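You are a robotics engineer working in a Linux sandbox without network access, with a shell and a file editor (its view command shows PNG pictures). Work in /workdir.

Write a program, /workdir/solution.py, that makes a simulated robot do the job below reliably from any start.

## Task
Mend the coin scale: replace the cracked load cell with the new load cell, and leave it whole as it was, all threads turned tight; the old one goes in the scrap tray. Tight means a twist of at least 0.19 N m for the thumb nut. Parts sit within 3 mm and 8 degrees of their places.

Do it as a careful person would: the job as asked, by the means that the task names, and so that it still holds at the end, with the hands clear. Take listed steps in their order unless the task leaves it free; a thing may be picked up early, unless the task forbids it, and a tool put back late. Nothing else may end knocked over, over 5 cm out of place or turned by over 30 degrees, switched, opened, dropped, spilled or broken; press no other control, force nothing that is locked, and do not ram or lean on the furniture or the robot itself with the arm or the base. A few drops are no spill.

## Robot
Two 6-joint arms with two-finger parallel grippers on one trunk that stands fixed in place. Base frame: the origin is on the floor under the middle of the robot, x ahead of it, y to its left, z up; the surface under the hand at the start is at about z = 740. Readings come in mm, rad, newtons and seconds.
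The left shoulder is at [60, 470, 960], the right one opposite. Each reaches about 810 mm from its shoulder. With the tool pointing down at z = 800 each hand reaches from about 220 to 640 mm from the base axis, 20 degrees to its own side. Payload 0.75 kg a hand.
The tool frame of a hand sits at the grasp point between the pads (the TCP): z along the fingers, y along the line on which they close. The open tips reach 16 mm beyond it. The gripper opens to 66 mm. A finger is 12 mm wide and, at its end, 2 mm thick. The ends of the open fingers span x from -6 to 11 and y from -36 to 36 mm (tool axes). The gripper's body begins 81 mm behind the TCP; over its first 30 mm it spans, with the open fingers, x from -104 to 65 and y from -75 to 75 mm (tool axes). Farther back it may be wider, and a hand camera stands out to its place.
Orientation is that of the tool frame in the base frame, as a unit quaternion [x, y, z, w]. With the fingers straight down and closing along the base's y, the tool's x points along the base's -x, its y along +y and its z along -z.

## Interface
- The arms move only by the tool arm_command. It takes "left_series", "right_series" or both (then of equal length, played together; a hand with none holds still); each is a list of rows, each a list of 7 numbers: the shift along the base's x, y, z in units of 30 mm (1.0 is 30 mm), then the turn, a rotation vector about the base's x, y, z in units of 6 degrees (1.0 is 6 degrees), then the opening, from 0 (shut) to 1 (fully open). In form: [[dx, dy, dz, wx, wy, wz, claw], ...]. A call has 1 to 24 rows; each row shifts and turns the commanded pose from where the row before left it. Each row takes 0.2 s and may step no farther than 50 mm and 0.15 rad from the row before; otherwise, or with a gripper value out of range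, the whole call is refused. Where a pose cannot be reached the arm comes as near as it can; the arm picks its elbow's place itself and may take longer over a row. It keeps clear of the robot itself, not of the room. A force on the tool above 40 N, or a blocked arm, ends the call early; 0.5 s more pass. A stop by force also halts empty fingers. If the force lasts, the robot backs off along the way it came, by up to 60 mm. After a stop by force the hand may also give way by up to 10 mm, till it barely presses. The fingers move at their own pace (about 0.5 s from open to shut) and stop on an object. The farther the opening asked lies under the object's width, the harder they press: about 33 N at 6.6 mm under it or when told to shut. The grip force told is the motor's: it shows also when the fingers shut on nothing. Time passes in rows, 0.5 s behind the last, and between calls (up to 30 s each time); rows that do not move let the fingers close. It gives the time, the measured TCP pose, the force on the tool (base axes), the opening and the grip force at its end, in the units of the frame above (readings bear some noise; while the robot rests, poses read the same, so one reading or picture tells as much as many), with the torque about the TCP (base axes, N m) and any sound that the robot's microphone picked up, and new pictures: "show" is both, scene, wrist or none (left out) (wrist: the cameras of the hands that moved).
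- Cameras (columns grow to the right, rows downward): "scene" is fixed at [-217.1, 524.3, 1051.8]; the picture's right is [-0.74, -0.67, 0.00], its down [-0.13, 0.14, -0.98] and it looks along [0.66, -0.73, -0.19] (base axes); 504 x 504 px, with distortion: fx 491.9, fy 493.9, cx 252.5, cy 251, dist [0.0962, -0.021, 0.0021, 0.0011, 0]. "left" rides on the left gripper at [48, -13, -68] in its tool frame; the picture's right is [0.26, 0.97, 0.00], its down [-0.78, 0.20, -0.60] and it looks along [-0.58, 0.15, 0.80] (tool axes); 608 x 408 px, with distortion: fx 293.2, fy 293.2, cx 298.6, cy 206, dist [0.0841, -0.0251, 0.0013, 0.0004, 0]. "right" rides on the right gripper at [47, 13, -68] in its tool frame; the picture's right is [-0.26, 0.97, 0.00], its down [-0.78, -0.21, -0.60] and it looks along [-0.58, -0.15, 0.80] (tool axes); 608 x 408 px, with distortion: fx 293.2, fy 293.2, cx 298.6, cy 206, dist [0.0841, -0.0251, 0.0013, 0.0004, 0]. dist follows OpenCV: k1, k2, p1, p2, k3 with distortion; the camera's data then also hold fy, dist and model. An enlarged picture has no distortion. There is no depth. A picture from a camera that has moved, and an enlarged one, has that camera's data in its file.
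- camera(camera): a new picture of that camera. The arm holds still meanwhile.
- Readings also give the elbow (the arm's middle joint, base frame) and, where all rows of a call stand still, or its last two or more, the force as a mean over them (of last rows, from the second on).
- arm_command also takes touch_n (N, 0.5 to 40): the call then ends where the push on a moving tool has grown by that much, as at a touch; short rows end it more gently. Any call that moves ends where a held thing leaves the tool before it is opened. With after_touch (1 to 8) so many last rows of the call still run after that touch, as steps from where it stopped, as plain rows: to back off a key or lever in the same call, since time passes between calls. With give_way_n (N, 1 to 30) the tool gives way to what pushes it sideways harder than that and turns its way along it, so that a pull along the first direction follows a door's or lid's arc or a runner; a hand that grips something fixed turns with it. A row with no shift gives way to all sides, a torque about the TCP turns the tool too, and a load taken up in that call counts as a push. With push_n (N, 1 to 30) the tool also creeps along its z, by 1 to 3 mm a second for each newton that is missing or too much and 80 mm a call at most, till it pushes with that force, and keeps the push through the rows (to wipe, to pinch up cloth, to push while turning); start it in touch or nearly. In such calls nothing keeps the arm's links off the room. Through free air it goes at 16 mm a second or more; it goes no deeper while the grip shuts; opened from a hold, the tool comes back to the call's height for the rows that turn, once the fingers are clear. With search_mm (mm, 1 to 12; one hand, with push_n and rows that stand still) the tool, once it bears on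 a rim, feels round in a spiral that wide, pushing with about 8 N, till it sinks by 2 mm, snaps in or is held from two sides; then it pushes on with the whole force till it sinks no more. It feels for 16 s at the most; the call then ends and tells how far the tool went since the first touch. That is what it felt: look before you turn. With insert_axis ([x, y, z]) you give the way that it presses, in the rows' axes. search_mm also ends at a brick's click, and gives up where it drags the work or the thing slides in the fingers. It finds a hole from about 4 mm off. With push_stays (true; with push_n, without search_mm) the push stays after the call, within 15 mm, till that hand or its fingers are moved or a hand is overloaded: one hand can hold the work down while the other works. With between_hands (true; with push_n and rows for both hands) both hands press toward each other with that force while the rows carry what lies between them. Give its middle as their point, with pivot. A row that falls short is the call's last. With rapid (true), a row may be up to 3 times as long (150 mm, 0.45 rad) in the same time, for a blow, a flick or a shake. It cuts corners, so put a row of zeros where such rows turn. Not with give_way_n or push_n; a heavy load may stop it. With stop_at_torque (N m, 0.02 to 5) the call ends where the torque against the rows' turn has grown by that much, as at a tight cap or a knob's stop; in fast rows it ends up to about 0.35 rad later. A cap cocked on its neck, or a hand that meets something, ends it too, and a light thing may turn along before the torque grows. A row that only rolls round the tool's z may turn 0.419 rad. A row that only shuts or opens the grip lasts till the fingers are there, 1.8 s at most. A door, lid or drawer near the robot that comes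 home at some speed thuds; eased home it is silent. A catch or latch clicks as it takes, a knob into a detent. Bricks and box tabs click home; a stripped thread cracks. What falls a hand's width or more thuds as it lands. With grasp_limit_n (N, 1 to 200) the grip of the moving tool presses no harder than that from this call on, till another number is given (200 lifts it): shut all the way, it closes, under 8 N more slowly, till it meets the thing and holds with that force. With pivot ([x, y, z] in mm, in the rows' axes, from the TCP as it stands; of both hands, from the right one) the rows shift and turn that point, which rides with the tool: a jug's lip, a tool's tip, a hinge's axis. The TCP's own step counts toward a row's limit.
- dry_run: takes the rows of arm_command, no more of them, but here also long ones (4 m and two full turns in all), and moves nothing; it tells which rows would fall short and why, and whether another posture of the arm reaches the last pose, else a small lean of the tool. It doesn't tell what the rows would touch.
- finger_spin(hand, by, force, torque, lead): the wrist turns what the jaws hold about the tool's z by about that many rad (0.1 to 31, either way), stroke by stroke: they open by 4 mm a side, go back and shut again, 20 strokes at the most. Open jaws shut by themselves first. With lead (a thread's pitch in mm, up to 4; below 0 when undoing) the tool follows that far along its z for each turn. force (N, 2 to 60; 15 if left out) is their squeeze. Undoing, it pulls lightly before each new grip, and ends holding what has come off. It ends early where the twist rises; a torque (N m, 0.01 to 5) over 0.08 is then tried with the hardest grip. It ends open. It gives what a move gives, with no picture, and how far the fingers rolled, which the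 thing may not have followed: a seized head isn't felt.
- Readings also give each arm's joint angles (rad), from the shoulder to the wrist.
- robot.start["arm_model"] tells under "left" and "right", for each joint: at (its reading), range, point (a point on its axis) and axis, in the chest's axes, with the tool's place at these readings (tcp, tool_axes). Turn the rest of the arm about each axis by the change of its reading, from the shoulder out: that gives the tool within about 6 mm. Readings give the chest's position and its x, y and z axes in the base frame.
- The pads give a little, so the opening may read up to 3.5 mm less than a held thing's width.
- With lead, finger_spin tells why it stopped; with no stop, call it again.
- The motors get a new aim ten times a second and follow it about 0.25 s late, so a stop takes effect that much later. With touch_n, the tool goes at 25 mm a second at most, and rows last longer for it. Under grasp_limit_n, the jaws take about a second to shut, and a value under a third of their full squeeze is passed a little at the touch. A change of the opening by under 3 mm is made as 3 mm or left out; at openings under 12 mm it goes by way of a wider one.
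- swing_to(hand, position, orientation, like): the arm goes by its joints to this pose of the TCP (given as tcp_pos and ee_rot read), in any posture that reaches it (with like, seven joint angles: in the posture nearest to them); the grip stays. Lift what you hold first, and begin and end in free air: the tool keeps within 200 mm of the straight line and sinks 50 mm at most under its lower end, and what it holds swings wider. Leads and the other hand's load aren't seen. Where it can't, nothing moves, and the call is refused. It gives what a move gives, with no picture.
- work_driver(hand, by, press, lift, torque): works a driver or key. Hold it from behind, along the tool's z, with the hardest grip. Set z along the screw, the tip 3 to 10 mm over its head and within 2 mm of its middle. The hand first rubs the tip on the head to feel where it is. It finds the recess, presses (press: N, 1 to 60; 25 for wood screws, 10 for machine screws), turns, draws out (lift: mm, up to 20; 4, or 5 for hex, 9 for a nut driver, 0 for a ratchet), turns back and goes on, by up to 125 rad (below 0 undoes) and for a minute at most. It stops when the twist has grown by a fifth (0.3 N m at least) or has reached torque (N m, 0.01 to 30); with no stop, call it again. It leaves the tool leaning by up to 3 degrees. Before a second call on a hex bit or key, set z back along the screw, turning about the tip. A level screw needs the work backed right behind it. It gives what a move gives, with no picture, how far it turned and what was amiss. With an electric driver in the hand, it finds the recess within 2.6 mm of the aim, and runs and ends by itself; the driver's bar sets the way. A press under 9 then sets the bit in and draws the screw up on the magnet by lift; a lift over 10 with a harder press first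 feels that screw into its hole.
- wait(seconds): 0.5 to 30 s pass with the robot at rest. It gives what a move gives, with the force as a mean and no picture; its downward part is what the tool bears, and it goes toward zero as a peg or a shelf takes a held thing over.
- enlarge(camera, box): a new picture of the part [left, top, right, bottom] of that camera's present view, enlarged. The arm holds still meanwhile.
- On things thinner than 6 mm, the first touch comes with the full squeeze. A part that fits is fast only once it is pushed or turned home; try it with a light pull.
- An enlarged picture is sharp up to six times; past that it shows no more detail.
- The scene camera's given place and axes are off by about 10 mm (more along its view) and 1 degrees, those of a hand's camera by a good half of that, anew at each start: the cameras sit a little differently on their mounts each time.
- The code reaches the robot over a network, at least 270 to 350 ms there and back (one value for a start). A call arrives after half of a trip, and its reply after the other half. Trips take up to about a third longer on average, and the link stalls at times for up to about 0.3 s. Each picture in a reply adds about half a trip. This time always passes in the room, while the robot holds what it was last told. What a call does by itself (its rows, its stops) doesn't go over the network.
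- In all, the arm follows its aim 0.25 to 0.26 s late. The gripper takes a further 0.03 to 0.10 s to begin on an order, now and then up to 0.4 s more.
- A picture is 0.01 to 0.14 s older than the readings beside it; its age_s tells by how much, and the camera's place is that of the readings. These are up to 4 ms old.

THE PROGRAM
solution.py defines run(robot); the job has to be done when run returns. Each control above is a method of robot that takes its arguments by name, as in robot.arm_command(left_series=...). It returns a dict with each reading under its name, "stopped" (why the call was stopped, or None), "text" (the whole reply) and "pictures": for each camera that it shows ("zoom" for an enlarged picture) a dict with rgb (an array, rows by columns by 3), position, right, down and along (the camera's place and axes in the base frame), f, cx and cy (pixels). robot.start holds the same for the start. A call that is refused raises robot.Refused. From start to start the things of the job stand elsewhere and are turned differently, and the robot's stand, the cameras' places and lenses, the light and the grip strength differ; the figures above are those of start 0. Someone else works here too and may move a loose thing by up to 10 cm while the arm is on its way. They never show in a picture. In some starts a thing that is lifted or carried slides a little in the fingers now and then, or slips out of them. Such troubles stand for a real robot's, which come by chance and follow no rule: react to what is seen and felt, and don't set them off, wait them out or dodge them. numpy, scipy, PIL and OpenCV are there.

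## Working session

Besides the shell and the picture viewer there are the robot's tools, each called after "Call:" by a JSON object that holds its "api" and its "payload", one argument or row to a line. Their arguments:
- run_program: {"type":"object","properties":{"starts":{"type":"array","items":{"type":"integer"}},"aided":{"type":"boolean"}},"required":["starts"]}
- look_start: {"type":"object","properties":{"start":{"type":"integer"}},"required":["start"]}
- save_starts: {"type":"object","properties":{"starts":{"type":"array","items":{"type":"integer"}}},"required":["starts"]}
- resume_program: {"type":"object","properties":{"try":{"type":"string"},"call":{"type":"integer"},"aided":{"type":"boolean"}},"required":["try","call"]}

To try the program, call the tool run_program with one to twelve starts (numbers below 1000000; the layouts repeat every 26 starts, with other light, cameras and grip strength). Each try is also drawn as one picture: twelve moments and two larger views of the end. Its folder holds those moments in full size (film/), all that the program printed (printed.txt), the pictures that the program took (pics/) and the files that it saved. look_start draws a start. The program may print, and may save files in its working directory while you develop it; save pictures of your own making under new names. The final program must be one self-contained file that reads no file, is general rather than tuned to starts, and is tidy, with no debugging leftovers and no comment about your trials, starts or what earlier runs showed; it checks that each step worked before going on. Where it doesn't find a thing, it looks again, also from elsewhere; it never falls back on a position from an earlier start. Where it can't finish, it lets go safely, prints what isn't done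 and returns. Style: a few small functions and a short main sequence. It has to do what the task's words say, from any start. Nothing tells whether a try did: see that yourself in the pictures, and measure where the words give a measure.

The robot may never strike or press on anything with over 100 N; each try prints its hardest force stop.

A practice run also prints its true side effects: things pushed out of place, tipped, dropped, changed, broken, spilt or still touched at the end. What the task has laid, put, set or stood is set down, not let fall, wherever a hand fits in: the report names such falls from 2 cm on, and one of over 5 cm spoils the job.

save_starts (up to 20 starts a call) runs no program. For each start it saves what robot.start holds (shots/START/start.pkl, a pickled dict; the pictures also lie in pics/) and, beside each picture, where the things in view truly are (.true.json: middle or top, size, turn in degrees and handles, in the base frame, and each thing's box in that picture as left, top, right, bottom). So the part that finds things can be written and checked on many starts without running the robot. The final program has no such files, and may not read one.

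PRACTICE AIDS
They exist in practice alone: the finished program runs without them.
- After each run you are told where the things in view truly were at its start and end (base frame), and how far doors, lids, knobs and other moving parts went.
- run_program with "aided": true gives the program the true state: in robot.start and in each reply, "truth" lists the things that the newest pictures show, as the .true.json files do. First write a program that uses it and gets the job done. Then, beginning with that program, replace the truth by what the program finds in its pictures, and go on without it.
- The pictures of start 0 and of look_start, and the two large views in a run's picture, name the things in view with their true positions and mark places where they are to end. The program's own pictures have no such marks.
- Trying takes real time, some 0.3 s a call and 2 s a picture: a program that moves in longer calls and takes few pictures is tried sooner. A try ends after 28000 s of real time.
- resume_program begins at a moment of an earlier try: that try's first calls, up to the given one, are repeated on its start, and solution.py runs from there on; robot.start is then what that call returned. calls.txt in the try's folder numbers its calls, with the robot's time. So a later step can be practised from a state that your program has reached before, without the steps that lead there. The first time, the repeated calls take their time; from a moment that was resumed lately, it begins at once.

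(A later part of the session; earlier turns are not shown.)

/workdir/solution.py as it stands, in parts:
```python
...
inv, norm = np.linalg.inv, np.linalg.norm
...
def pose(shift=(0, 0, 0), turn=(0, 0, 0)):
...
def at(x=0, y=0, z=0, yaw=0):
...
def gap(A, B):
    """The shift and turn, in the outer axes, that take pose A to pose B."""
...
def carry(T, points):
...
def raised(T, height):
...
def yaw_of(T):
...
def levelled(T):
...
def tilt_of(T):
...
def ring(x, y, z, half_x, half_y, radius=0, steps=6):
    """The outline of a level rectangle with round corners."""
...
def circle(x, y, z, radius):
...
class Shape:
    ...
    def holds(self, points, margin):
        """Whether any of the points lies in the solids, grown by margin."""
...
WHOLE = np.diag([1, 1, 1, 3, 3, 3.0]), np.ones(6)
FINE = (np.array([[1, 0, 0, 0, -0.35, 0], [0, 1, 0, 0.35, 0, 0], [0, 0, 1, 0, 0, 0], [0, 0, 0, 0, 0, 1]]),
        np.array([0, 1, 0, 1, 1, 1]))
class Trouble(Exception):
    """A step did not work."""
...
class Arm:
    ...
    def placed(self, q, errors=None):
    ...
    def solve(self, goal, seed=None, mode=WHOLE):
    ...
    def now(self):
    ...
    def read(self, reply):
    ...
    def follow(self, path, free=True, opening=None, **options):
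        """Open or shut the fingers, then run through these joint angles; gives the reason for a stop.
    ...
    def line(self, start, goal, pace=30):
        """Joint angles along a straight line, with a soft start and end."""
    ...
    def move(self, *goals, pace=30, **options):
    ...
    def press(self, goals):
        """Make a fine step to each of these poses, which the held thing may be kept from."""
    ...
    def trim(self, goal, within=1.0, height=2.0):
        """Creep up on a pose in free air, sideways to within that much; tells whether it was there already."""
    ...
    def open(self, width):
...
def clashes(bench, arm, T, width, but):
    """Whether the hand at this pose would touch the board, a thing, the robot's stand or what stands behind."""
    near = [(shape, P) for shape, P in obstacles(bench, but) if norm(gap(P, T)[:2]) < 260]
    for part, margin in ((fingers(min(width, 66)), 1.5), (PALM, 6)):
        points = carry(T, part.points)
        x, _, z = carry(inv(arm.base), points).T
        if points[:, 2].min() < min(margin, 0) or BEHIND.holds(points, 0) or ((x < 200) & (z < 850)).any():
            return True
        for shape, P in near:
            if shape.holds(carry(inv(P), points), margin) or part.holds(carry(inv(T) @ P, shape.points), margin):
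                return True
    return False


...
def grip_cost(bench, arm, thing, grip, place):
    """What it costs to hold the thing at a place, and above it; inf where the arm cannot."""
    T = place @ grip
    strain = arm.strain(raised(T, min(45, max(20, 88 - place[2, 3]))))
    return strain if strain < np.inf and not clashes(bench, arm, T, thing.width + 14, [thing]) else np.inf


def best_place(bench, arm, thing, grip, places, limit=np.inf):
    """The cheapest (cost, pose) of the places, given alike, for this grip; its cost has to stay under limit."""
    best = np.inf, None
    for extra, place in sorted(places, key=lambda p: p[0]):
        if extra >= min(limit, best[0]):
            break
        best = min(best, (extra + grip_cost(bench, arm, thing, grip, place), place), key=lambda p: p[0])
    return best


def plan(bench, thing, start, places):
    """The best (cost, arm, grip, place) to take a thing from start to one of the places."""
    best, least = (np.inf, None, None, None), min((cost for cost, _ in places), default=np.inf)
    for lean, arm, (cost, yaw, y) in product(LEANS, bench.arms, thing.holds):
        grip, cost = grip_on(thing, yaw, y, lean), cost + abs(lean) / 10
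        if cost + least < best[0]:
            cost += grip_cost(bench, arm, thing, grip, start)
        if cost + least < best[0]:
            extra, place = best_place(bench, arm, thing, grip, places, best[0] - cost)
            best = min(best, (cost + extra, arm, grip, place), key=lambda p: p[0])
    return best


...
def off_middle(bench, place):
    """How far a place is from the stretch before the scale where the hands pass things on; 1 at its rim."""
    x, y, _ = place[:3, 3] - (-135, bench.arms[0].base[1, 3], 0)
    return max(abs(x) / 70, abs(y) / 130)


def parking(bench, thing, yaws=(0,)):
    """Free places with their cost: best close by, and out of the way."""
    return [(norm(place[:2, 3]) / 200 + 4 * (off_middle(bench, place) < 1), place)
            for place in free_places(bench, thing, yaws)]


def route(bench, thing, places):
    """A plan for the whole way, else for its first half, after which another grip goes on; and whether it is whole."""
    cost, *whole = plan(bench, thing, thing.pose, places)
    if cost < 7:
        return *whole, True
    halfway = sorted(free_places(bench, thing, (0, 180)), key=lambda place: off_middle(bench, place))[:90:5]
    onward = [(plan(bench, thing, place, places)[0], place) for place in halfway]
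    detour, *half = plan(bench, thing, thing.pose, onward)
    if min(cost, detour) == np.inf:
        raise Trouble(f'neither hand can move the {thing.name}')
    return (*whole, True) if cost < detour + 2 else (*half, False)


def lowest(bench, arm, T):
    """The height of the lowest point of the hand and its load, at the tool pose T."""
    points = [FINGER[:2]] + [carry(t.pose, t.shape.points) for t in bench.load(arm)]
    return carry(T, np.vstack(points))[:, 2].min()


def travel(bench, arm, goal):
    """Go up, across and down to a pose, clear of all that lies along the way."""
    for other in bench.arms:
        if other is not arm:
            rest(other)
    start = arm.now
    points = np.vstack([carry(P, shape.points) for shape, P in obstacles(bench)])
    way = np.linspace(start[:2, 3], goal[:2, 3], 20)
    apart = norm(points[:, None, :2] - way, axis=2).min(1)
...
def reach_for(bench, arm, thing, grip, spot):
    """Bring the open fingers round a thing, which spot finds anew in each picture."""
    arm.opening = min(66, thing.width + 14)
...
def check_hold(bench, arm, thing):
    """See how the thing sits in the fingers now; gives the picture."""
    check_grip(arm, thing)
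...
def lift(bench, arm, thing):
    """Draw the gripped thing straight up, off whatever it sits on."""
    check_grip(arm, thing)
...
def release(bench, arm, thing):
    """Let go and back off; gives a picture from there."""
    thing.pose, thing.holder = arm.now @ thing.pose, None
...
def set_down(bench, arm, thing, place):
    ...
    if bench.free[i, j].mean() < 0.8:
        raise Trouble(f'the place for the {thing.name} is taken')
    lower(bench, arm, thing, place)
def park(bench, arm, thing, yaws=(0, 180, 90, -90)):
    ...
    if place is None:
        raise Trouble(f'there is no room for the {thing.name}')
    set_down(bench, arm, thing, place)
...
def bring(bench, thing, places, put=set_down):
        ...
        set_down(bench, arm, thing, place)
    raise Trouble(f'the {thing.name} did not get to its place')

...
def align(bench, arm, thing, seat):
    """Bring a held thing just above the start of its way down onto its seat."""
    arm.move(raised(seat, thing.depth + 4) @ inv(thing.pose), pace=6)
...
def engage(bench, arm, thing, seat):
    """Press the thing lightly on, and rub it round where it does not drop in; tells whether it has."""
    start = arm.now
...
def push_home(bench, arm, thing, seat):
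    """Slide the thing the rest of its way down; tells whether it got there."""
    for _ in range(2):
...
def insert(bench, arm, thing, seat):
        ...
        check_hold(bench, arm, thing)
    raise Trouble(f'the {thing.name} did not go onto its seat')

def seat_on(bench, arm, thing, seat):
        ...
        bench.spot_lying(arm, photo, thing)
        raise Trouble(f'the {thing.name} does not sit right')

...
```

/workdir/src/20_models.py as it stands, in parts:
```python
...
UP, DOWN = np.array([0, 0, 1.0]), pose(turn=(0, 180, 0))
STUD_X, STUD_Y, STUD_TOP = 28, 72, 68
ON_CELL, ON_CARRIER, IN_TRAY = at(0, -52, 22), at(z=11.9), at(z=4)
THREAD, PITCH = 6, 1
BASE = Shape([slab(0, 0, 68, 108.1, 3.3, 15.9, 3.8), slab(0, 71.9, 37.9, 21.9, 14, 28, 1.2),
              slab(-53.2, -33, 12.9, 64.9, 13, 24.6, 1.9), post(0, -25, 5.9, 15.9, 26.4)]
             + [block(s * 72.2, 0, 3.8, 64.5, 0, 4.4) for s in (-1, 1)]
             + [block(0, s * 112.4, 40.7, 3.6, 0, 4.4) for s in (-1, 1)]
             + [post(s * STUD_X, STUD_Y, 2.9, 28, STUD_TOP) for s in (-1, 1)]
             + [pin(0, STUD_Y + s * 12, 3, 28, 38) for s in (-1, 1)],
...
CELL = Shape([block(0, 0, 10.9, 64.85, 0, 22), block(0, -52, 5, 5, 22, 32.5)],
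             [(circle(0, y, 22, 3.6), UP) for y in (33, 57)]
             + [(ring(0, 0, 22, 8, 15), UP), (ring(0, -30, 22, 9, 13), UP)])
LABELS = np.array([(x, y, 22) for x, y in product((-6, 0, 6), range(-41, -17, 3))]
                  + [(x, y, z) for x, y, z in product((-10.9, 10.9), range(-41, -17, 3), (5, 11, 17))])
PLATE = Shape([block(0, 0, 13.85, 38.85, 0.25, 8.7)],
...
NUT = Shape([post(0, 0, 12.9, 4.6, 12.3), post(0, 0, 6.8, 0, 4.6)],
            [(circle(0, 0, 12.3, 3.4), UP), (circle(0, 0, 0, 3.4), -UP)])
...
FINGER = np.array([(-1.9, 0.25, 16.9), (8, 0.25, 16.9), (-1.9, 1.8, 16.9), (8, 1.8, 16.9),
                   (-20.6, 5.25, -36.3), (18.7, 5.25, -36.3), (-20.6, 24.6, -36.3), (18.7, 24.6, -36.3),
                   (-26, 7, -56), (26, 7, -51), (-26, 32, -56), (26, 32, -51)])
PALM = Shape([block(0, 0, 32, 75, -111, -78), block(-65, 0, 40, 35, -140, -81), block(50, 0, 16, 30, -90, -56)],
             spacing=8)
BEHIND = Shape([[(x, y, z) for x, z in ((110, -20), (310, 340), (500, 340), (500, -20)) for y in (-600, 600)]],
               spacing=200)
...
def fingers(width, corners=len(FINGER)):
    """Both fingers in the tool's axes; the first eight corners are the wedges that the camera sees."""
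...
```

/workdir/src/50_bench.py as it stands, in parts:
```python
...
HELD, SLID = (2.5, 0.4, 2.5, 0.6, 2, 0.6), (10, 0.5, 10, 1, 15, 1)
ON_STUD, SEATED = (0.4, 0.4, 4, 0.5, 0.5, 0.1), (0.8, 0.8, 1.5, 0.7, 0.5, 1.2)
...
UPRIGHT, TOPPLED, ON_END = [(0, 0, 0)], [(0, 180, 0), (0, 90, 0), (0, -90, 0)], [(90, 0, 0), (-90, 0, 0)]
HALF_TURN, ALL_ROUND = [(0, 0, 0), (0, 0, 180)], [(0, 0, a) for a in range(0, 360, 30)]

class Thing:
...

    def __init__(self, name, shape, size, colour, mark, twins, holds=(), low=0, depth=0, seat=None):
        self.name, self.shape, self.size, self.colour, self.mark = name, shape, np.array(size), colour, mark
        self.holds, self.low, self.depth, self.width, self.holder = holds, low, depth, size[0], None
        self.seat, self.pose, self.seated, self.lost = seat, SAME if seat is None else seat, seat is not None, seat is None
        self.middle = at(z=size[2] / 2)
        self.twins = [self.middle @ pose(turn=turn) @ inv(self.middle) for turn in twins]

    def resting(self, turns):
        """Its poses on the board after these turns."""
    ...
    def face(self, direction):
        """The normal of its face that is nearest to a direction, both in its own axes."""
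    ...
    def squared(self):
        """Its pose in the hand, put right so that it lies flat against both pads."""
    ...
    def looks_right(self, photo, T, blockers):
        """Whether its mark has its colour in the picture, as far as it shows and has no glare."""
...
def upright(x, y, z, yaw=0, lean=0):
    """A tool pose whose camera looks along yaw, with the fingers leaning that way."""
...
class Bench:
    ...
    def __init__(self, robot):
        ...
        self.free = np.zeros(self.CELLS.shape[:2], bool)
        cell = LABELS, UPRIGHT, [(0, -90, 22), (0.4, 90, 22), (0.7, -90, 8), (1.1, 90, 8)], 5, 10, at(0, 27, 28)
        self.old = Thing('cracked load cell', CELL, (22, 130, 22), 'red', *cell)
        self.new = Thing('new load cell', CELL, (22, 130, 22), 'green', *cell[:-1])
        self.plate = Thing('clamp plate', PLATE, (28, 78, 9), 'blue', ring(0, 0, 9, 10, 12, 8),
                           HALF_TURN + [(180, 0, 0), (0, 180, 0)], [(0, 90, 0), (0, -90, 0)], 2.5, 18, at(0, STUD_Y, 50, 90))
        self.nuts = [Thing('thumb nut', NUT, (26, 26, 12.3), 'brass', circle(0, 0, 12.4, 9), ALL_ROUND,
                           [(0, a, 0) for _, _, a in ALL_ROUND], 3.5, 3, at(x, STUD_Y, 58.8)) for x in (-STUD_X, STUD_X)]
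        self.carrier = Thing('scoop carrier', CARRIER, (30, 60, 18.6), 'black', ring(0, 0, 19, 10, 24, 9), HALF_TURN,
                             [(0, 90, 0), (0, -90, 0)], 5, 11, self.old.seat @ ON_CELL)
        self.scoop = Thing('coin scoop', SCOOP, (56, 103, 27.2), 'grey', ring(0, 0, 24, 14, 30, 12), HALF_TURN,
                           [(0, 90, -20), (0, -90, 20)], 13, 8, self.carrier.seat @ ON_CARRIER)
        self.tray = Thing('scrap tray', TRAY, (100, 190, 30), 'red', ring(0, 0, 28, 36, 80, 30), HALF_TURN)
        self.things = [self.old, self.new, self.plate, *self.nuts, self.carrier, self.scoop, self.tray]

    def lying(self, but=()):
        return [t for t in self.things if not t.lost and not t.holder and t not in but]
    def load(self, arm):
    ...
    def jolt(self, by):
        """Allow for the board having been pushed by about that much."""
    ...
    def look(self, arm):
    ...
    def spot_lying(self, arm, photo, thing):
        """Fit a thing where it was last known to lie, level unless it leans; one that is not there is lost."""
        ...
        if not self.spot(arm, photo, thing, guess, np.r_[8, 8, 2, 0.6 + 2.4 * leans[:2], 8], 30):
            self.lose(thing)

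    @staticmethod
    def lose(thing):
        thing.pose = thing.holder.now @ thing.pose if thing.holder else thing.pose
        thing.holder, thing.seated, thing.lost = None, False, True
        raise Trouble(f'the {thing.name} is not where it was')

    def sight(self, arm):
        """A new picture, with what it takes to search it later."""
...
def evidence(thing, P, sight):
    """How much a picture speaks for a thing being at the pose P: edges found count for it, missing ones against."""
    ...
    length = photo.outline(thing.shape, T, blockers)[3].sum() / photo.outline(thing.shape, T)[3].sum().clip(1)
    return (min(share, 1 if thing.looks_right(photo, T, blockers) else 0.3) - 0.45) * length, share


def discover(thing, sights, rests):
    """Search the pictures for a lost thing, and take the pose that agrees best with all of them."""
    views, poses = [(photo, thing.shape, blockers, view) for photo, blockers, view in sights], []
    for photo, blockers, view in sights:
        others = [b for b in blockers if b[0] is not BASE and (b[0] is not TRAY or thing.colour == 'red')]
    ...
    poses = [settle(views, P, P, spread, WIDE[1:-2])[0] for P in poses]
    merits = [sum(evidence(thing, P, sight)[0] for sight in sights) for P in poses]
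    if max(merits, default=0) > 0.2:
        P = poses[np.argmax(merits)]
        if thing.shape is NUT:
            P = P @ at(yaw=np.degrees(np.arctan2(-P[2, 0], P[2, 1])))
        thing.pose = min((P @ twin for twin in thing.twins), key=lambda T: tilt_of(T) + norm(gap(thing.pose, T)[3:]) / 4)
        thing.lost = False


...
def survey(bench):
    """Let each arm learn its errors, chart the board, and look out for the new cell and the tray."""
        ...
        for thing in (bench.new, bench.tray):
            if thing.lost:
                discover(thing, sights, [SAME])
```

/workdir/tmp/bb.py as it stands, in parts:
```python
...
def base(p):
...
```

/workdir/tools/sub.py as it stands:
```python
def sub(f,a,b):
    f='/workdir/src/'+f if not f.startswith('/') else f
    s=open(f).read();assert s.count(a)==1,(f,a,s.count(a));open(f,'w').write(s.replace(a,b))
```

View /workdir/start0/pics/000_scene.png

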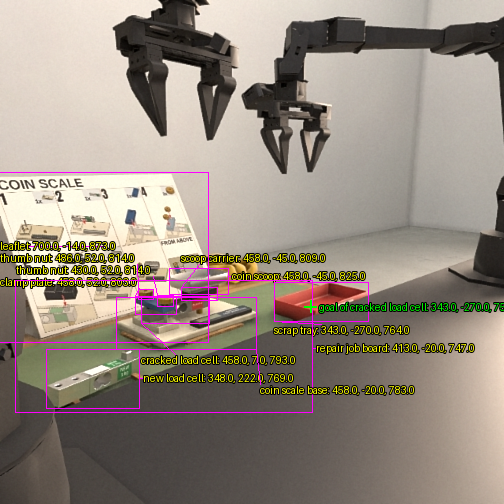

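```bash
cd /workdir && cat > src/60_skills.py <<'EOF'
# ---------------------------------------------------------------- planning a grip and a way

LEANS, STEEP = (0, 8, -8, 16, -16, 24, -24, 30, -30), (35, -35, 40, -40, 45, -45, 50, -50, 55, -55)


def obstacles(bench, but=()):
    return [(BASE, SAME)] + [(t.shape, t.pose) for t in bench.lying(but)]


def clashes(bench, arm, T, width, but=()):
    """Whether the hand at this pose would touch the board, a thing, the robot's stand or what stands behind."""
    near = [(shape, P) for shape, P in obstacles(bench, but) if norm(gap(P, T)[:2]) < 260]
    for part, margin in ((fingers(min(width, 66)), 1.5), (PALM, 6)):
        points = carry(T, part.points)
        x, _, z = carry(inv(arm.base), points).T
        if points[:, 2].min() < 0 or BEHIND.holds(points, 0) or ((x < 200) & (z < 850)).any():
            return True
        for shape, P in near:
            if shape.holds(carry(inv(P), points), margin) or part.holds(carry(inv(T) @ P, shape.points), margin):
                return True
    return False


def grip_on(thing, yaw, y, lean, rest=SAME):
    """The tool's pose in the thing's axes, when that lies in one of its rests."""
    T, spot = upright(0, 0, 0, yaw, lean), carry(rest @ thing.middle, (0, y, 0))
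    low = thing.low if tilt_of(rest) < 45 else max(1.5, spot[2] - 6)
    return inv(rest) @ at(*(spot - carry(T, (0, 0, 12)))[:2], low - carry(T, FINGER[:2])[:, 2].min()) @ T


def grips_on(thing, start, leans):
    """The (cost, grip) that suit a thing as it lies at start."""
    rest = max(thing.resting(UPRIGHT + TOPPLED + ON_END), key=lambda T: T[2, :3] @ start[2, :3])
    for lean, (cost, yaw, y), turn in product(leans, thing.holds, (0, 90) if abs(rest[2, 1]) > 0.5 else (0,)):
        grip = grip_on(thing, yaw + turn, y, lean, rest)
        if thing.face(grip[:3, 1]) @ grip[:3, 1] > 0.99:
            T = start @ grip
            yield cost + (180 - tilt_of(T)) / 10 + 5 * abs(T[2, 1]), grip


def grip_cost(bench, arm, thing, grip, place):
    """What it costs to hold the thing at a place, and above it; inf where the arm cannot."""
    T = place @ grip
    if T[2, 2] > -0.55 or abs(T[2, 1]) > 0.6:
        return np.inf
    strain = arm.strain(raised(T, min(45, max(20, 88 - place[2, 3]))))
    return strain if strain < np.inf and not clashes(bench, arm, T, thing.across(grip) + 14, [thing]) else np.inf


def best_place(bench, arm, thing, grip, places, limit=np.inf):
    """The cheapest (cost, pose) of the places, given alike, for this grip; its cost has to stay under limit."""
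    best = np.inf, None
    for extra, place in sorted(places, key=lambda p: p[0]):
        if extra >= min(limit, best[0]):
            break
        best = min(best, (extra + grip_cost(bench, arm, thing, grip, place), place), key=lambda p: p[0])
    return best


def plan(bench, thing, start, places, leans=LEANS):
    """The best (cost, arm, grip, place) to take a thing from start to one of the places."""
    best, least = (np.inf, None, None, None), min((cost for cost, _ in places), default=np.inf)
    for (cost, grip), arm in product(grips_on(thing, start, leans), bench.arms):
        if cost + least < best[0]:
            cost += grip_cost(bench, arm, thing, grip, start)
        if cost + least < best[0]:
            extra, place = best_place(bench, arm, thing, grip, places, best[0] - cost)
            best = min(best, (cost + extra, arm, grip, place), key=lambda p: p[0])
    return best


def free_places(bench, thing, yaws, turns=UPRIGHT):
    """The poses on the board, after these turns, that leave room for the thing and the fingers."""
    free, places = bench.free.astype(np.uint8), []
    for shape, P in obstacles(bench, [thing]):
        cv2.fillConvexPoly(free, cv2.convexHull(bench.cells(carry(P, shape.points))[:, ::-1].copy()), 0)
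    for T in (at(yaw=yaw) @ rest for yaw, rest in product(yaws, thing.resting(turns))):
        half = np.abs(carry(T, thing.shape.points)[:, :2]).max(0)
        size = 2 * ((half + np.where(half < 29, 20, 10)) // 4).astype(int) + 1
        room = cv2.erode(free, np.ones(size, np.uint8), borderType=cv2.BORDER_CONSTANT, borderValue=0) > 0
        places += [at(*point) @ T for point in bench.CELLS[::2, ::2][room[::2, ::2]]]
    return places


def off_middle(bench, place):
    """How far a place is from the stretch before the scale where the hands pass things on; 1 at its rim."""
    x, y, _ = place[:3, 3] - (-135, bench.arms[0].base[1, 3], 0)
    return max(abs(x) / 70, abs(y) / 160)


def parking(bench, thing, yaws, turns=UPRIGHT):
    """Free places with their cost: best close by, and out of the way."""
    return [(norm(place[:2, 3]) / 200 + 4 * (off_middle(bench, place) < 1), place)
            for place in free_places(bench, thing, yaws, turns)]


def halfway(bench, thing, yaws, turns):
    """A few free places in the stretch where the hands pass things on."""
    return [place for yaw, turn in product(yaws, turns)
            for place in sorted(free_places(bench, thing, [yaw], [turn]), key=lambda T: off_middle(bench, T))[:100:11]]


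def route(bench, thing, places):
    """A plan for the whole way, else for a part after which another grip goes on; and whether it is whole.

    A toppled thing is stood on its end, and from there laid down upright."""
    cost, *whole = plan(bench, thing, thing.pose, places)
    if cost < 7:
        return *whole, True
    onward = [(plan(bench, thing, place, places)[0], place) for place in halfway(bench, thing, (0, 180), UPRIGHT)]
    for extra, turns in ((20, ON_END), (40, TOPPLED)) if tilt_of(thing.pose) > 45 else ():
        onward += [(extra + off_middle(bench, T), T) for T in halfway(bench, thing, (0, 90, 180, -90), turns)]
    detour, *part = plan(bench, thing, thing.pose, onward, LEANS + STEEP)
    if min(cost, detour) == np.inf:
        raise Trouble(f'neither hand can move the {thing.name}')
    return (*whole, True) if cost < detour + 2 else (*part, False)


def lowest(bench, arm, T):
    """The height of the lowest point of the hand and its load, at the tool pose T."""
    return carry(T, np.vstack([FINGER[:2], PALM.points] + [carry(t.pose, t.shape.points) for t in bench.load(arm)]))[:, 2].min()


def check_grip(arm, thing):
    if abs(arm.width - thing.width + 0.6) > 2.5:
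        thing.lose('is not in the fingers')


def go(bench, arm, *goals, **options):
    """A move that has to run to its end, with the load still in the hand."""
    stop = arm.move(*goals, **options)
    for thing in bench.load(arm):
        check_grip(arm, thing)
    if stop:
        raise Trouble(f'the {arm.name} hand was stopped on its way')


def travel(bench, arm, goal):
    """Go up, across and down to a pose, clear of all that lies along the way."""
    for other in bench.arms:
        if other is not arm:
            rest(other)
    start = arm.now
    if norm(gap(start, goal)[:2]) < 15 and norm(gap(start, goal)[3:]) < 10:
        return go(bench, arm, goal)
    points = np.vstack([carry(P, shape.points) for shape, P in obstacles(bench)])
    apart = norm(points[:, None, :2] - np.linspace(start[:2, 3], goal[:2, 3], 20), axis=2).min(1)
    span = 150 if min(tilt_of(start), tilt_of(goal)) < 146 else 90 if bench.load(arm) else 50
    ceiling = max(38, (points[:, 2] - 0.5 * (apart - span).clip(0)).max()) + 12
    stops = [raised(T, max(0, ceiling - lowest(bench, arm, T))) for T in (start, goal)]
    dip = ceiling - min(lowest(bench, arm, arm.placed(q)) for q in arm.line(*stops))
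    stops = [raised(T, dip * (dip > 3)) for T in stops]
    go(bench, arm, *[T for T in stops if min(norm(gap(T, start)), norm(gap(T, goal))) > 1], goal)


# ---------------------------------------------------------------- taking and setting down

def above(thing, T, clearance):
    """The tool's pose T, drawn up along the pads till the fingertips are that far above the thing."""
    up, P = UP - T[2, 1] * T[:3, 1], thing.pose @ thing.middle
    rise = P[2, 3] + np.abs(P[2, :3]) @ thing.size / 2 + clearance - carry(T, FINGER[:2])[:, 2].min()
    return pose(up * rise / up[2]) @ T


def reach_for(bench, arm, thing, grip, spot):
    """Bring the open fingers round a thing, which spot finds anew in each picture."""
    thing.width = thing.across(grip)
    arm.opening = min(66, thing.width + 14)
    travel(bench, arm, above(thing, thing.pose @ grip, 16))
    for clearance in (5, None):
        spot(bench.look(arm))
        goal = above(thing, thing.pose @ grip, clearance) if clearance else thing.pose @ grip
        go(bench, arm, goal, pace=12)
        arm.trim(goal, 1.5 if clearance else 1.2, 3 if clearance else 1.5)


def check_hold(bench, arm, thing):
    """See how the thing sits in the fingers now; gives the picture."""
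    check_grip(arm, thing)
    photo = bench.look(arm)
    if not bench.spot(arm, photo, thing, thing.squared(), HELD, 12):
        bench.spot(arm, photo, thing, thing.squared(), SLID, 50)
    return photo


def lift(bench, arm, thing):
    """Draw the gripped thing straight up, off whatever it sits on."""
    check_grip(arm, thing)
    thing.pose, thing.holder, thing.seated = inv(arm.now) @ thing.pose, arm, False
    thing.pose = thing.squared()
    go(bench, arm, raised(arm.now, thing.depth + 12), pace=6, free=False)
    check_hold(bench, arm, thing)


def take(bench, arm, thing, grip):
    reach_for(bench, arm, thing, grip, lambda photo: thing.seated or bench.spot_lying(arm, photo, thing))
    arm.open(0)
    lift(bench, arm, thing)


def release(bench, arm, thing):
    """Let go and back off; gives a picture from there."""
    check_grip(arm, thing)
    thing.pose, thing.holder = arm.now @ thing.pose, None
    arm.move(above(thing, arm.now, 14), pace=15, opening=thing.width + 12)
    return bench.look(arm)


def hover(bench, arm, thing, place, height):
    travel(bench, arm, raised(place, height) @ inv(thing.pose))
    return check_hold(bench, arm, thing)


def lower(bench, arm, thing, place):
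    arm.move(raised(place, 8) @ inv(thing.pose), raised(place, -2.5) @ inv(thing.pose), pace=12, free=False)
    bench.spot_lying(arm, release(bench, arm, thing), thing)


def set_down(bench, arm, thing, place):
    hover(bench, arm, thing, place, 42)
    if bench.free[tuple(bench.cells(carry(place, thing.shape.points)).T)].mean() < 0.8:
        raise Trouble(f'the place for the {thing.name} is taken')
    lower(bench, arm, thing, place)


def park(bench, arm, thing, yaws=(0, 180, 90, -90)):
    """Set a held thing down on a free place, upright where the grip allows."""
    for turns in (UPRIGHT, ON_END, TOPPLED):
        place = best_place(bench, arm, thing, inv(thing.pose), parking(bench, thing, yaws, turns))[1]
        if place is not None:
            return set_down(bench, arm, thing, place)
    raise Trouble(f'there is no room for the {thing.name}')


def lay_in_tray(bench, arm, thing, place):
    within = inv(levelled(bench.tray.pose)) @ place
    bench.spot_lying(arm, hover(bench, arm, thing, place, 42), bench.tray)
    place = levelled(bench.tray.pose) @ within
    go(bench, arm, raised(place, 42) @ inv(thing.pose))
    lower(bench, arm, thing, place)


def bring(bench, thing, places, put=set_down):
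    """Take a thing to the best of the places, in several goes where one grip does not do."""
    for _ in range(5):
        arm, grip, place, whole = route(bench, thing, places)
        take(bench, arm, thing, grip)
        if whole:
            return put(bench, arm, thing, place)
        set_down(bench, arm, thing, place)
    raise Trouble(f'the {thing.name} did not get to its place')


# ---------------------------------------------------------------- looking for a lost thing

def look_round(bench, x, y, height, count):
    """Pictures of a spot on the board from several sides, by the arm that gets round it best."""
    poses = [at(x, y, 0, yaw) @ upright(-0.4 * height, 0, height, 0, -10) for yaw in range(0, 360, 30)]
    arm, poses = max(((arm, [T for T in poses if arm.strain(T) < 3 and not clashes(bench, arm, T, 66)])
                      for arm in bench.arms), key=lambda choice: len(choice[1]))
    sights = []
    for T in poses[::max(1, -(-len(poses) // count))]:
        arm.opening = 66
        travel(bench, arm, T)
        sights.append(bench.sight(arm))
    return sights


def search(bench, thing):
    """Look for a lost thing round the place where it was, then all over the board, and again from close by."""
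    turns = UPRIGHT if thing is bench.tray else UPRIGHT + TOPPLED + ON_END
    for x, y in [thing.pose[:2, 3], *product((-130, 0), (0, 140, -140, 280, -280))]:
        sights = look_round(bench, x, y, 150, 3)
        if discover(thing, sights, turns):
            x, y, z = carry(thing.pose, thing.middle[:3, 3])
            if discover(thing, look_round(bench, x, y, max(z + 75, thing.size[1]), 3) or sights, turns):
                thing.lost = False
                return
    raise Trouble(f'the {thing.name} is nowhere to be seen')


# ---------------------------------------------------------------- fitting a thing on its pins, studs or peg

def height_over(bench, arm, thing, seat):
    check_hold(bench, arm, thing)
    return gap(seat, arm.now @ thing.pose)[2]


def align(bench, arm, thing, seat):
    """Bring a held thing just above the start of its way down onto its seat."""
    go(bench, arm, raised(seat, thing.depth + 4) @ inv(thing.pose), pace=6)
    for _ in range(4):
        check_hold(bench, arm, thing)
        if arm.trim(raised(seat, thing.depth + 4) @ inv(thing.pose), 0.6):
            return


def engage(bench, arm, thing, seat):
    """Press the thing lightly on, and rub it round where it does not drop in; tells whether it has."""
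    start = arm.now
    down = height_over(bench, arm, thing, seat) - thing.depth + 5
    arm.press(raised(start, -down * t) for t in (0.3, 0.6, 0.8, 1))
    for radius in (2, 4):
        if height_over(bench, arm, thing, seat) < thing.depth - 1.7:
            return True
        spiral = [at(r * np.cos(a), r * np.sin(a), -down) @ start
                  for r, a in zip(np.r_[np.linspace(radius / 2, radius, 15), 0], np.arange(16) * 0.85)]
        arm.press(spiral)
    return height_over(bench, arm, thing, seat) < thing.depth - 1.7


def push_home(bench, arm, thing, seat):
    """Slide the thing the rest of its way down; tells whether it got there."""
    for _ in range(2):
        arm.move(raised(arm.now, -gap(seat, arm.now @ thing.pose)[2] - 3), pace=4, free=False)
        if height_over(bench, arm, thing, seat) < 1:
            return True
    return False


def insert(bench, arm, thing, seat):
    hover(bench, arm, thing, seat, thing.depth + 14)
    for _ in range(4):
        align(bench, arm, thing, seat)
        if engage(bench, arm, thing, seat) and (thing.shape is NUT or push_home(bench, arm, thing, seat)):
            return
        bench.jolt(0.5)
        go(bench, arm, raised(arm.now, thing.depth + 12 - gap(seat, arm.now @ thing.pose)[2]), pace=6, free=False)
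        check_hold(bench, arm, thing)
    raise Trouble(f'the {thing.name} did not go onto its seat')


def sits(thing):
    return norm(gap(thing.seat, thing.pose) / [2.5, 2.5, 2, 4, 4, 4]) < 1


def seat_on(bench, arm, thing, seat):
    insert(bench, arm, thing, seat)
    if not bench.spot(arm, release(bench, arm, thing), thing, seat, SEATED) or not sits(thing):
        thing.lose('does not sit right')
EOF
cat > src/70_nuts.py <<'EOF'
# ---------------------------------------------------------------- turning the nuts

SNUG, TIGHT = 0.15, 0.3


class Spinner:
    """Turns a nut on its stud, stroke by stroke, with the arm and the lean that allow the longest strokes."""

    def __init__(self, bench, nut):
        self.bench, self.nut, self.yaw, best = bench, nut, None, -np.inf
        for lean, arm in product((0, 8, 14, 20, 26), bench.arms):
            grip = grip_on(nut, 0, 0, lean)
            if best < 330 - 3 * lean:
                fine = ''.join('01'[int(grip_cost(bench, arm, nut, grip, nut.seat @ at(yaw=yaw)) < 2.5)]
                               for yaw in range(0, 360, 10)) * 2
                run = max(fine.split('0'), key=len)
                span = min(10 * len(run) - 10, 320)
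                if span >= 40 and span - 3 * lean > best:
                    best, self.arm, self.grip, self.span, self.lean = span - 3 * lean, arm, grip, span, lean
                    self.middle = 10 * fine.index(run) + 5 * len(run) - 5
        if best == -np.inf:
            raise Trouble('neither hand can turn the thumb nut')

    @property
    def height(self):
        return self.nut.pose[2, 3] - self.nut.seat[2, 3]

    def hand(self, yaw):
        return self.nut.seat @ at(0, 0, self.height, yaw) @ self.grip

    def swing(self, angle, step, down=0, **options):
        """Turn the hand about the stud, in steps of that many degrees; gives the reason for a stop."""
        arm, path = self.arm, [self.arm.q]
        off = gap(self.hand(self.yaw), arm.now)[2]
        for t in np.linspace(0, 1, int(abs(angle) / step) + 2)[1:]:
            goal = raised(self.hand(self.yaw + t * angle), off - down * min(1, 4 * t))
            path.append(arm.solve(goal, path[-1], WHOLE if self.lean else FINE))
        stop = arm.follow(path[1:], free=bool(options.get('opening')), **options)
        done = norm(np.array(path) - arm.q, axis=1).argmin() / (len(path) - 1)
        self.yaw += done * angle
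        self.yaw += yaw_of(arm.now @ inv(self.hand(self.yaw)))
        self.bench.jolt(0.4)
        return stop

    def spot(self, photo):
        """See how high the nut stands over its seat; tells whether it is on its stud."""
        if not self.bench.spot(self.arm, photo, self.nut, self.nut.pose, ON_STUD):
            return False
        self.nut.pose = raised(self.nut.seat, self.height)
        return True

    def measure(self, photo):
        if not self.spot(photo):
            self.nut.lose('is not on its stud')

    def regrip(self, start):
        """Bring the open fingers round the nut, at the yaw where a stroke starts."""
        if self.yaw is None:
            self.nut.pose, self.nut.seated = raised(self.nut.seat, self.height), False
            reach_for(self.bench, self.arm, self.nut, at(yaw=start) @ self.grip, self.measure)
        else:
            self.swing(start - self.yaw, 12 if self.lean else 24, opening=self.nut.width + 12)
            self.measure(self.bench.look(self.arm))
            self.arm.trim(self.hand(start), 1.3, 1.8)
        self.yaw = start

    def stroke(self, angle, step, down, torque):
        """Grip the nut and turn it clockwise; tells whether it stopped the hand with that torque."""
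        self.arm.open(0)
        check_grip(self.arm, self.nut)
        return 'torque' in (self.swing(-angle, step, down, stop_at_torque=torque) or '')

    def leave(self):
        self.arm.move(above(self.nut, self.arm.now, 10), pace=12, opening=self.nut.width + 12)
        self.measure(self.bench.look(self.arm))
        self.yaw = None

    def undo(self):
        """Turn the nut off its thread and lift it off the stud."""
        turns = self.height / PITCH
        for _ in range(4 + 3600 // self.span):
            self.regrip(self.middle - self.span / 2)
            if turns < THREAD - 0.5:
                turns = np.clip(turns, self.height / PITCH - 0.7, self.height / PITCH + 0.7)
            end = self.yaw + min(self.span, 360 * (THREAD + 0.6 - turns))
            turns += (end - self.yaw) / 360
            if self.height < 0.5:
                self.swing(30, 5, opening=0)
            self.swing(end - self.yaw, 9 if self.lean else 24, 1.5 * (turns > THREAD - 0.5),
                       opening=0 if self.arm.opening else None)
            check_grip(self.arm, self.nut)
            if turns > THREAD - 0.4 and (not self.spot(self.bench.look(self.arm)) or turns > THREAD + 0.5
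                                         or self.height > THREAD + 1.3):
                self.nut.pose = self.nut.pose @ at(yaw=self.yaw)
                return lift(self.bench, self.arm, self.nut)
        raise Trouble('the thumb nut did not come undone')

    def put_on(self):
        """Fetch the nut, set it on its stud and start it on the thread with the same grip."""
        bench, arm, nut = self.bench, self.arm, self.nut
        start = self.middle + self.span / 2
        places = [(abs(turn) / 200, at(*nut.pose[:3, 3], start - turn)) for turn in range(-40, 320, 20)]
        place = best_place(bench, arm, nut, self.grip, places)[1]
        if place is None or tilt_of(nut.pose) > 10:
            place = best_place(bench, arm, nut, self.grip, parking(bench, nut, [self.middle]))[1]
            bring(bench, nut, [(0, place)] if place is not None else [])
            return self.put_on()
        nut.pose = place
        take(bench, arm, nut, self.grip)
        insert(bench, arm, nut, nut.seat @ at(0, 0, THREAD, start))
        nut.pose, nut.holder, self.yaw = raised(nut.seat, THREAD), None, start
        self.swing(-self.span, 8, 3)

    def run_down(self):
        """Turn the nut down till it is just short of the plate, which one nut alone would tip."""
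        for _ in range(4 + 3600 // self.span):
            self.regrip(self.middle + self.span / 2)
            left = 360 * (self.height - 0.25) / PITCH
            if left < 70 or self.stroke(min(left, self.span), 9 if self.lean or left < 540 else 24,
                                        2.5 if self.height > THREAD - 1 else 1, TIGHT) and left < 540:
                return self.leave()
        raise Trouble('the thumb nut did not run down its thread')

    def tighten(self, torque):
        """Turn the nut till it stops the hand with that torque; gives how far it went."""
        angle = min(self.span, 110)
        for turned in range(0, 900, angle):
            self.regrip(self.middle + angle / 2)
            if self.stroke(angle, 5, 0.5, torque):
                turned += self.middle + angle / 2 - self.yaw
                self.leave()
                return turned
        raise Trouble('the thumb nut did not get tight')
EOF
cat > src/80_main.py <<'EOF'
# ---------------------------------------------------------------- the steps of the job

def on_stud(nut):
    return norm(gap(nut.seat, nut.pose)[:2]) < 3 and nut.pose[2, 3] < STUD_TOP and tilt_of(nut.pose) < 15


def put_aside(bench, thing):
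    bring(bench, thing, parking(bench, thing, [yaw_of(thing.seat)]))


def unscrew(bench, nut):
    if not on_stud(nut):
        return put_aside(bench, nut)
    spinner = Spinner(bench, nut)
    spinner.undo()
    park(bench, spinner.arm, nut, spinner.middle + np.array([0, -60, 60]))


def in_tray(bench, cell):
    x, y, z = np.abs(carry(inv(bench.tray.pose) @ cell.pose, CELL.corners[0])).max(0)
    return x < 50 and y < 95 and z < 42


def scrap(bench, cell):
    if not in_tray(bench, cell):
        bring(bench, cell, [(0, levelled(bench.tray.pose) @ IN_TRAY @ at(yaw=yaw) @ rest)
                            for yaw, rest in product((0, 180), cell.resting(UPRIGHT + TOPPLED))], lay_in_tray)
    if not in_tray(bench, cell):
        raise Trouble(f'the {cell.name} does not lie in the tray')


def refit(bench, thing, on=None, offset=SAME):
    """Fit a thing on its seat, which may lie on another thing."""
    thing.seat = on.pose @ offset if on else thing.seat
    if not sits(thing):
        bring(bench, thing, [(0, thing.seat)], seat_on)
    thing.seated = True


def screw_on(bench, nut):
    spinner = Spinner(bench, nut)
    if not on_stud(nut):
        spinner.put_on()
    spinner.run_down()


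def tighten(bench, *nuts):
    """Tighten the nuts in turn, till one stays put after the other's turn."""
    spinners = [Spinner(bench, nut) for nut in nuts]
    spinners[0].tighten(SNUG)
    for count in range(1, 7):
        if spinners[count % 2].tighten(TIGHT) < 15 and count > 1:
            break
    if count == 6 or any(abs(spinner.height) > 1.5 for spinner in spinners):
        raise Trouble('the thumb nuts do not sit tight on the plate')
    for nut in nuts:
        nut.seated = True


def lift_off(arm):
    """Open the fingers a little and draw them up."""
    arm.move(raised(arm.now, 30), pace=15, opening=arm.width + 10)


def attempt(bench, step, *things):
    """Do a step; after a trouble, empty the hands, find what is lost and do it again."""
    for count in range(8):
        try:
            for arm in bench.arms if count else ():
                for thing in bench.load(arm):
                    park(bench, arm, thing)
                if arm.now[2, 3] < 130:
                    lift_off(arm)
            for thing in bench.things:
                if thing.lost:
                    search(bench, thing)
            return step(bench, *things)
        except Trouble as trouble:
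            print(f'Trouble: {trouble}.')
    raise Trouble('a step keeps failing')


def withdraw(bench):
    """Set down whatever is still held, and take the hands clear."""
    for arm in bench.arms:
        if bench.load(arm):
            arm.move(raised(arm.now, -lowest(bench, arm, arm.now)), pace=5, touch_n=8)
            lift_off(arm)
        rest(arm)


def run(robot):
    bench = Bench(robot)
    near, far = bench.nuts
    steps = [('take off the scoop', put_aside, bench.scoop), ('take off the carrier', put_aside, bench.carrier),
             ('undo one nut', unscrew, near), ('undo the other nut', unscrew, far),
             ('take off the plate', put_aside, bench.plate), ('scrap the cracked cell', scrap, bench.old),
             ('fit the new cell', refit, bench.new), ('fit the plate', refit, bench.plate),
             ('screw on one nut', screw_on, far), ('screw on the other nut', screw_on, near),
             ('tighten the nuts', tighten, near, far), ('fit the carrier', refit, bench.carrier, bench.new, ON_CELL),
             ('fit the scoop', refit, bench.scoop, bench.carrier, ON_CARRIER)]
    try:
        survey(bench)
        while steps:
            attempt(bench, *steps[0][1:])
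            del steps[0]
    except (Trouble, robot.Refused) as trouble:
        print(f'Stopped: {trouble}. Not done:', ', '.join(step[0] for step in steps))
    withdraw(bench)
EOF
cat > tmp/ed.py <<'EOF'
exec(open('/workdir/tools/sub.py').read())
sub('20_models.py',"product((-10.9, 10.9), range(-41, -17, 3), (5, 11, 17))","product((-10.9, 10.9), range(-48, -26, 3), (5, 11, 17))")
sub('20_models.py',"ON_CELL, ON_CARRIER, IN_TRAY = at(0, -52, 22), at(z=11.9), at(z=4)","ON_PINS, ON_CELL, ON_CARRIER, IN_TRAY = at(0, 27, 28), at(0, -52, 22), at(z=11.9), at(z=4)")
f='50_bench.py'
sub(f,"""holds=(), low=0, depth=0, seat=None):""","""holds=(), low=0, depth=0, seat=SAME, seated=True):""")
sub(f,"""        self.seat, self.pose, self.seated, self.lost = seat, SAME if seat is None else seat, seat is not None, seat is None
        self.middle = at(z=size[2] / 2)
        self.twins = [self.middle @ pose(turn=turn) @ inv(self.middle) for turn in twins]
""","""        self.seat, self.pose, self.seated, self.lost = seat, seat if seated else SAME, seated, not seated
        self.middle = at(z=size[2] / 2)
        self.twins = [self.middle @ pose(turn=turn) @ inv(self.middle) for turn in twins]

    def lose(self, why):
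        self.pose = self.holder.now @ self.pose if self.holder else self.pose
        self.holder, self.seated, self.lost = None, False, True
        raise Trouble(f'the {self.name} {why}')

    def across(self, grip):
        return self.size[np.abs(grip[:3, 1]).argmax()]
""")
sub(f,"""HALF_TURN, ALL_ROUND = [(0, 0, 0), (0, 0, 180)], [(0, 0, a) for a in range(0, 360, 30)]""","""HALF_TURN = [(0, 0, 0), (0, 0, 180)]""")
sub(f,"5, 10, at(0, 27, 28)","5, 10, ON_PINS")
sub(f,"'green', *cell[:-1])","'green', *cell, False)")
sub(f,"""circle(0, 0, 12.4, 9), ALL_ROUND,
                           [(0, a, 0) for _, _, a in ALL_ROUND], 3.5,""","""circle(0, 0, 12.4, 9), UPRIGHT,
                           [(0, a, 0) for a in range(0, 360, 30)], 3.5,""")
sub(f,"11, self.old.seat @ ON_CELL)","11, ON_PINS @ ON_CELL)")
sub(f,"ring(0, 0, 28, 36, 80, 30), HALF_TURN)","ring(0, 0, 28, 36, 80, 30), HALF_TURN, seated=False)")
sub(f,"""            self.lose(thing)

    @staticmethod
    def lose(thing):
        thing.pose = thing.holder.now @ thing.pose if thing.holder else thing.pose
        thing.holder, thing.seated, thing.lost = None, False, True
        raise Trouble(f'the {thing.name} is not where it was')
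""","""            thing.lose('is not where it was')
""")
sub(f,"""    def lying(self, but=()):""","""    def cells(self, points):
        return ((points[:, :2] - self.CELLS[0, 0, :2]) / 4).round().astype(np.int32)

    def lying(self, but=()):""")
sub(f,'''def discover(thing, sights, rests):
    """Search the pictures for a lost thing, and take the pose that agrees best with all of them."""
    views, poses = [(photo, thing.shape, blockers, view) for photo, blockers, view in sights], []
''','''def discover(thing, sights, turns):
    """Search the pictures for a lost thing, resting after one of the turns; tells whether they agree on a pose."""
    views, poses = [(photo, thing.shape, blockers, view) for photo, blockers, view in sights], []
    rests = thing.resting(turns)
''')
sub(f,"""    if max(merits, default=0) > 0.2:
        P = poses[np.argmax(merits)]
        if thing.shape is NUT:
            P = P @ at(yaw=np.degrees(np.arctan2(-P[2, 0], P[2, 1])))
        thing.pose = min((P @ twin for twin in thing.twins), key=lambda T: tilt_of(T) + norm(gap(thing.pose, T)[3:]) / 4)
        thing.lost = False
""","""    if max(merits, default=0) < 0.2:
        return False
    P = poses[np.argmax(merits)]
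    if thing.shape is NUT:
        P = P @ at(yaw=np.degrees(np.arctan2(-P[2, 0], P[2, 1])))
    thing.pose = min((P @ twin for twin in thing.twins), key=lambda T: tilt_of(T) + norm(gap(thing.pose, T)[3:]) / 4)
    return True
""")
sub(f,"""            if thing.lost:
                discover(thing, sights, [SAME])""","""            thing.lost = thing.lost and not discover(thing, sights, UPRIGHT)""")
sub(f,"""    return (min(share, 1 if thing.looks_right(photo, T, blockers) else 0.3) - 0.45) * length, share""","""    return (min(share, 1 if thing.looks_right(photo, T, blockers) else 0.3) - 0.45) * length""")
sub(f,"evidence(thing, P, sight)[0] for","evidence(thing, P, sight) for")
EOF
python3 tmp/ed.py && python3 tools/build.py && wc solution.py
```

```text
 1456  9251 69753 solution.py
```

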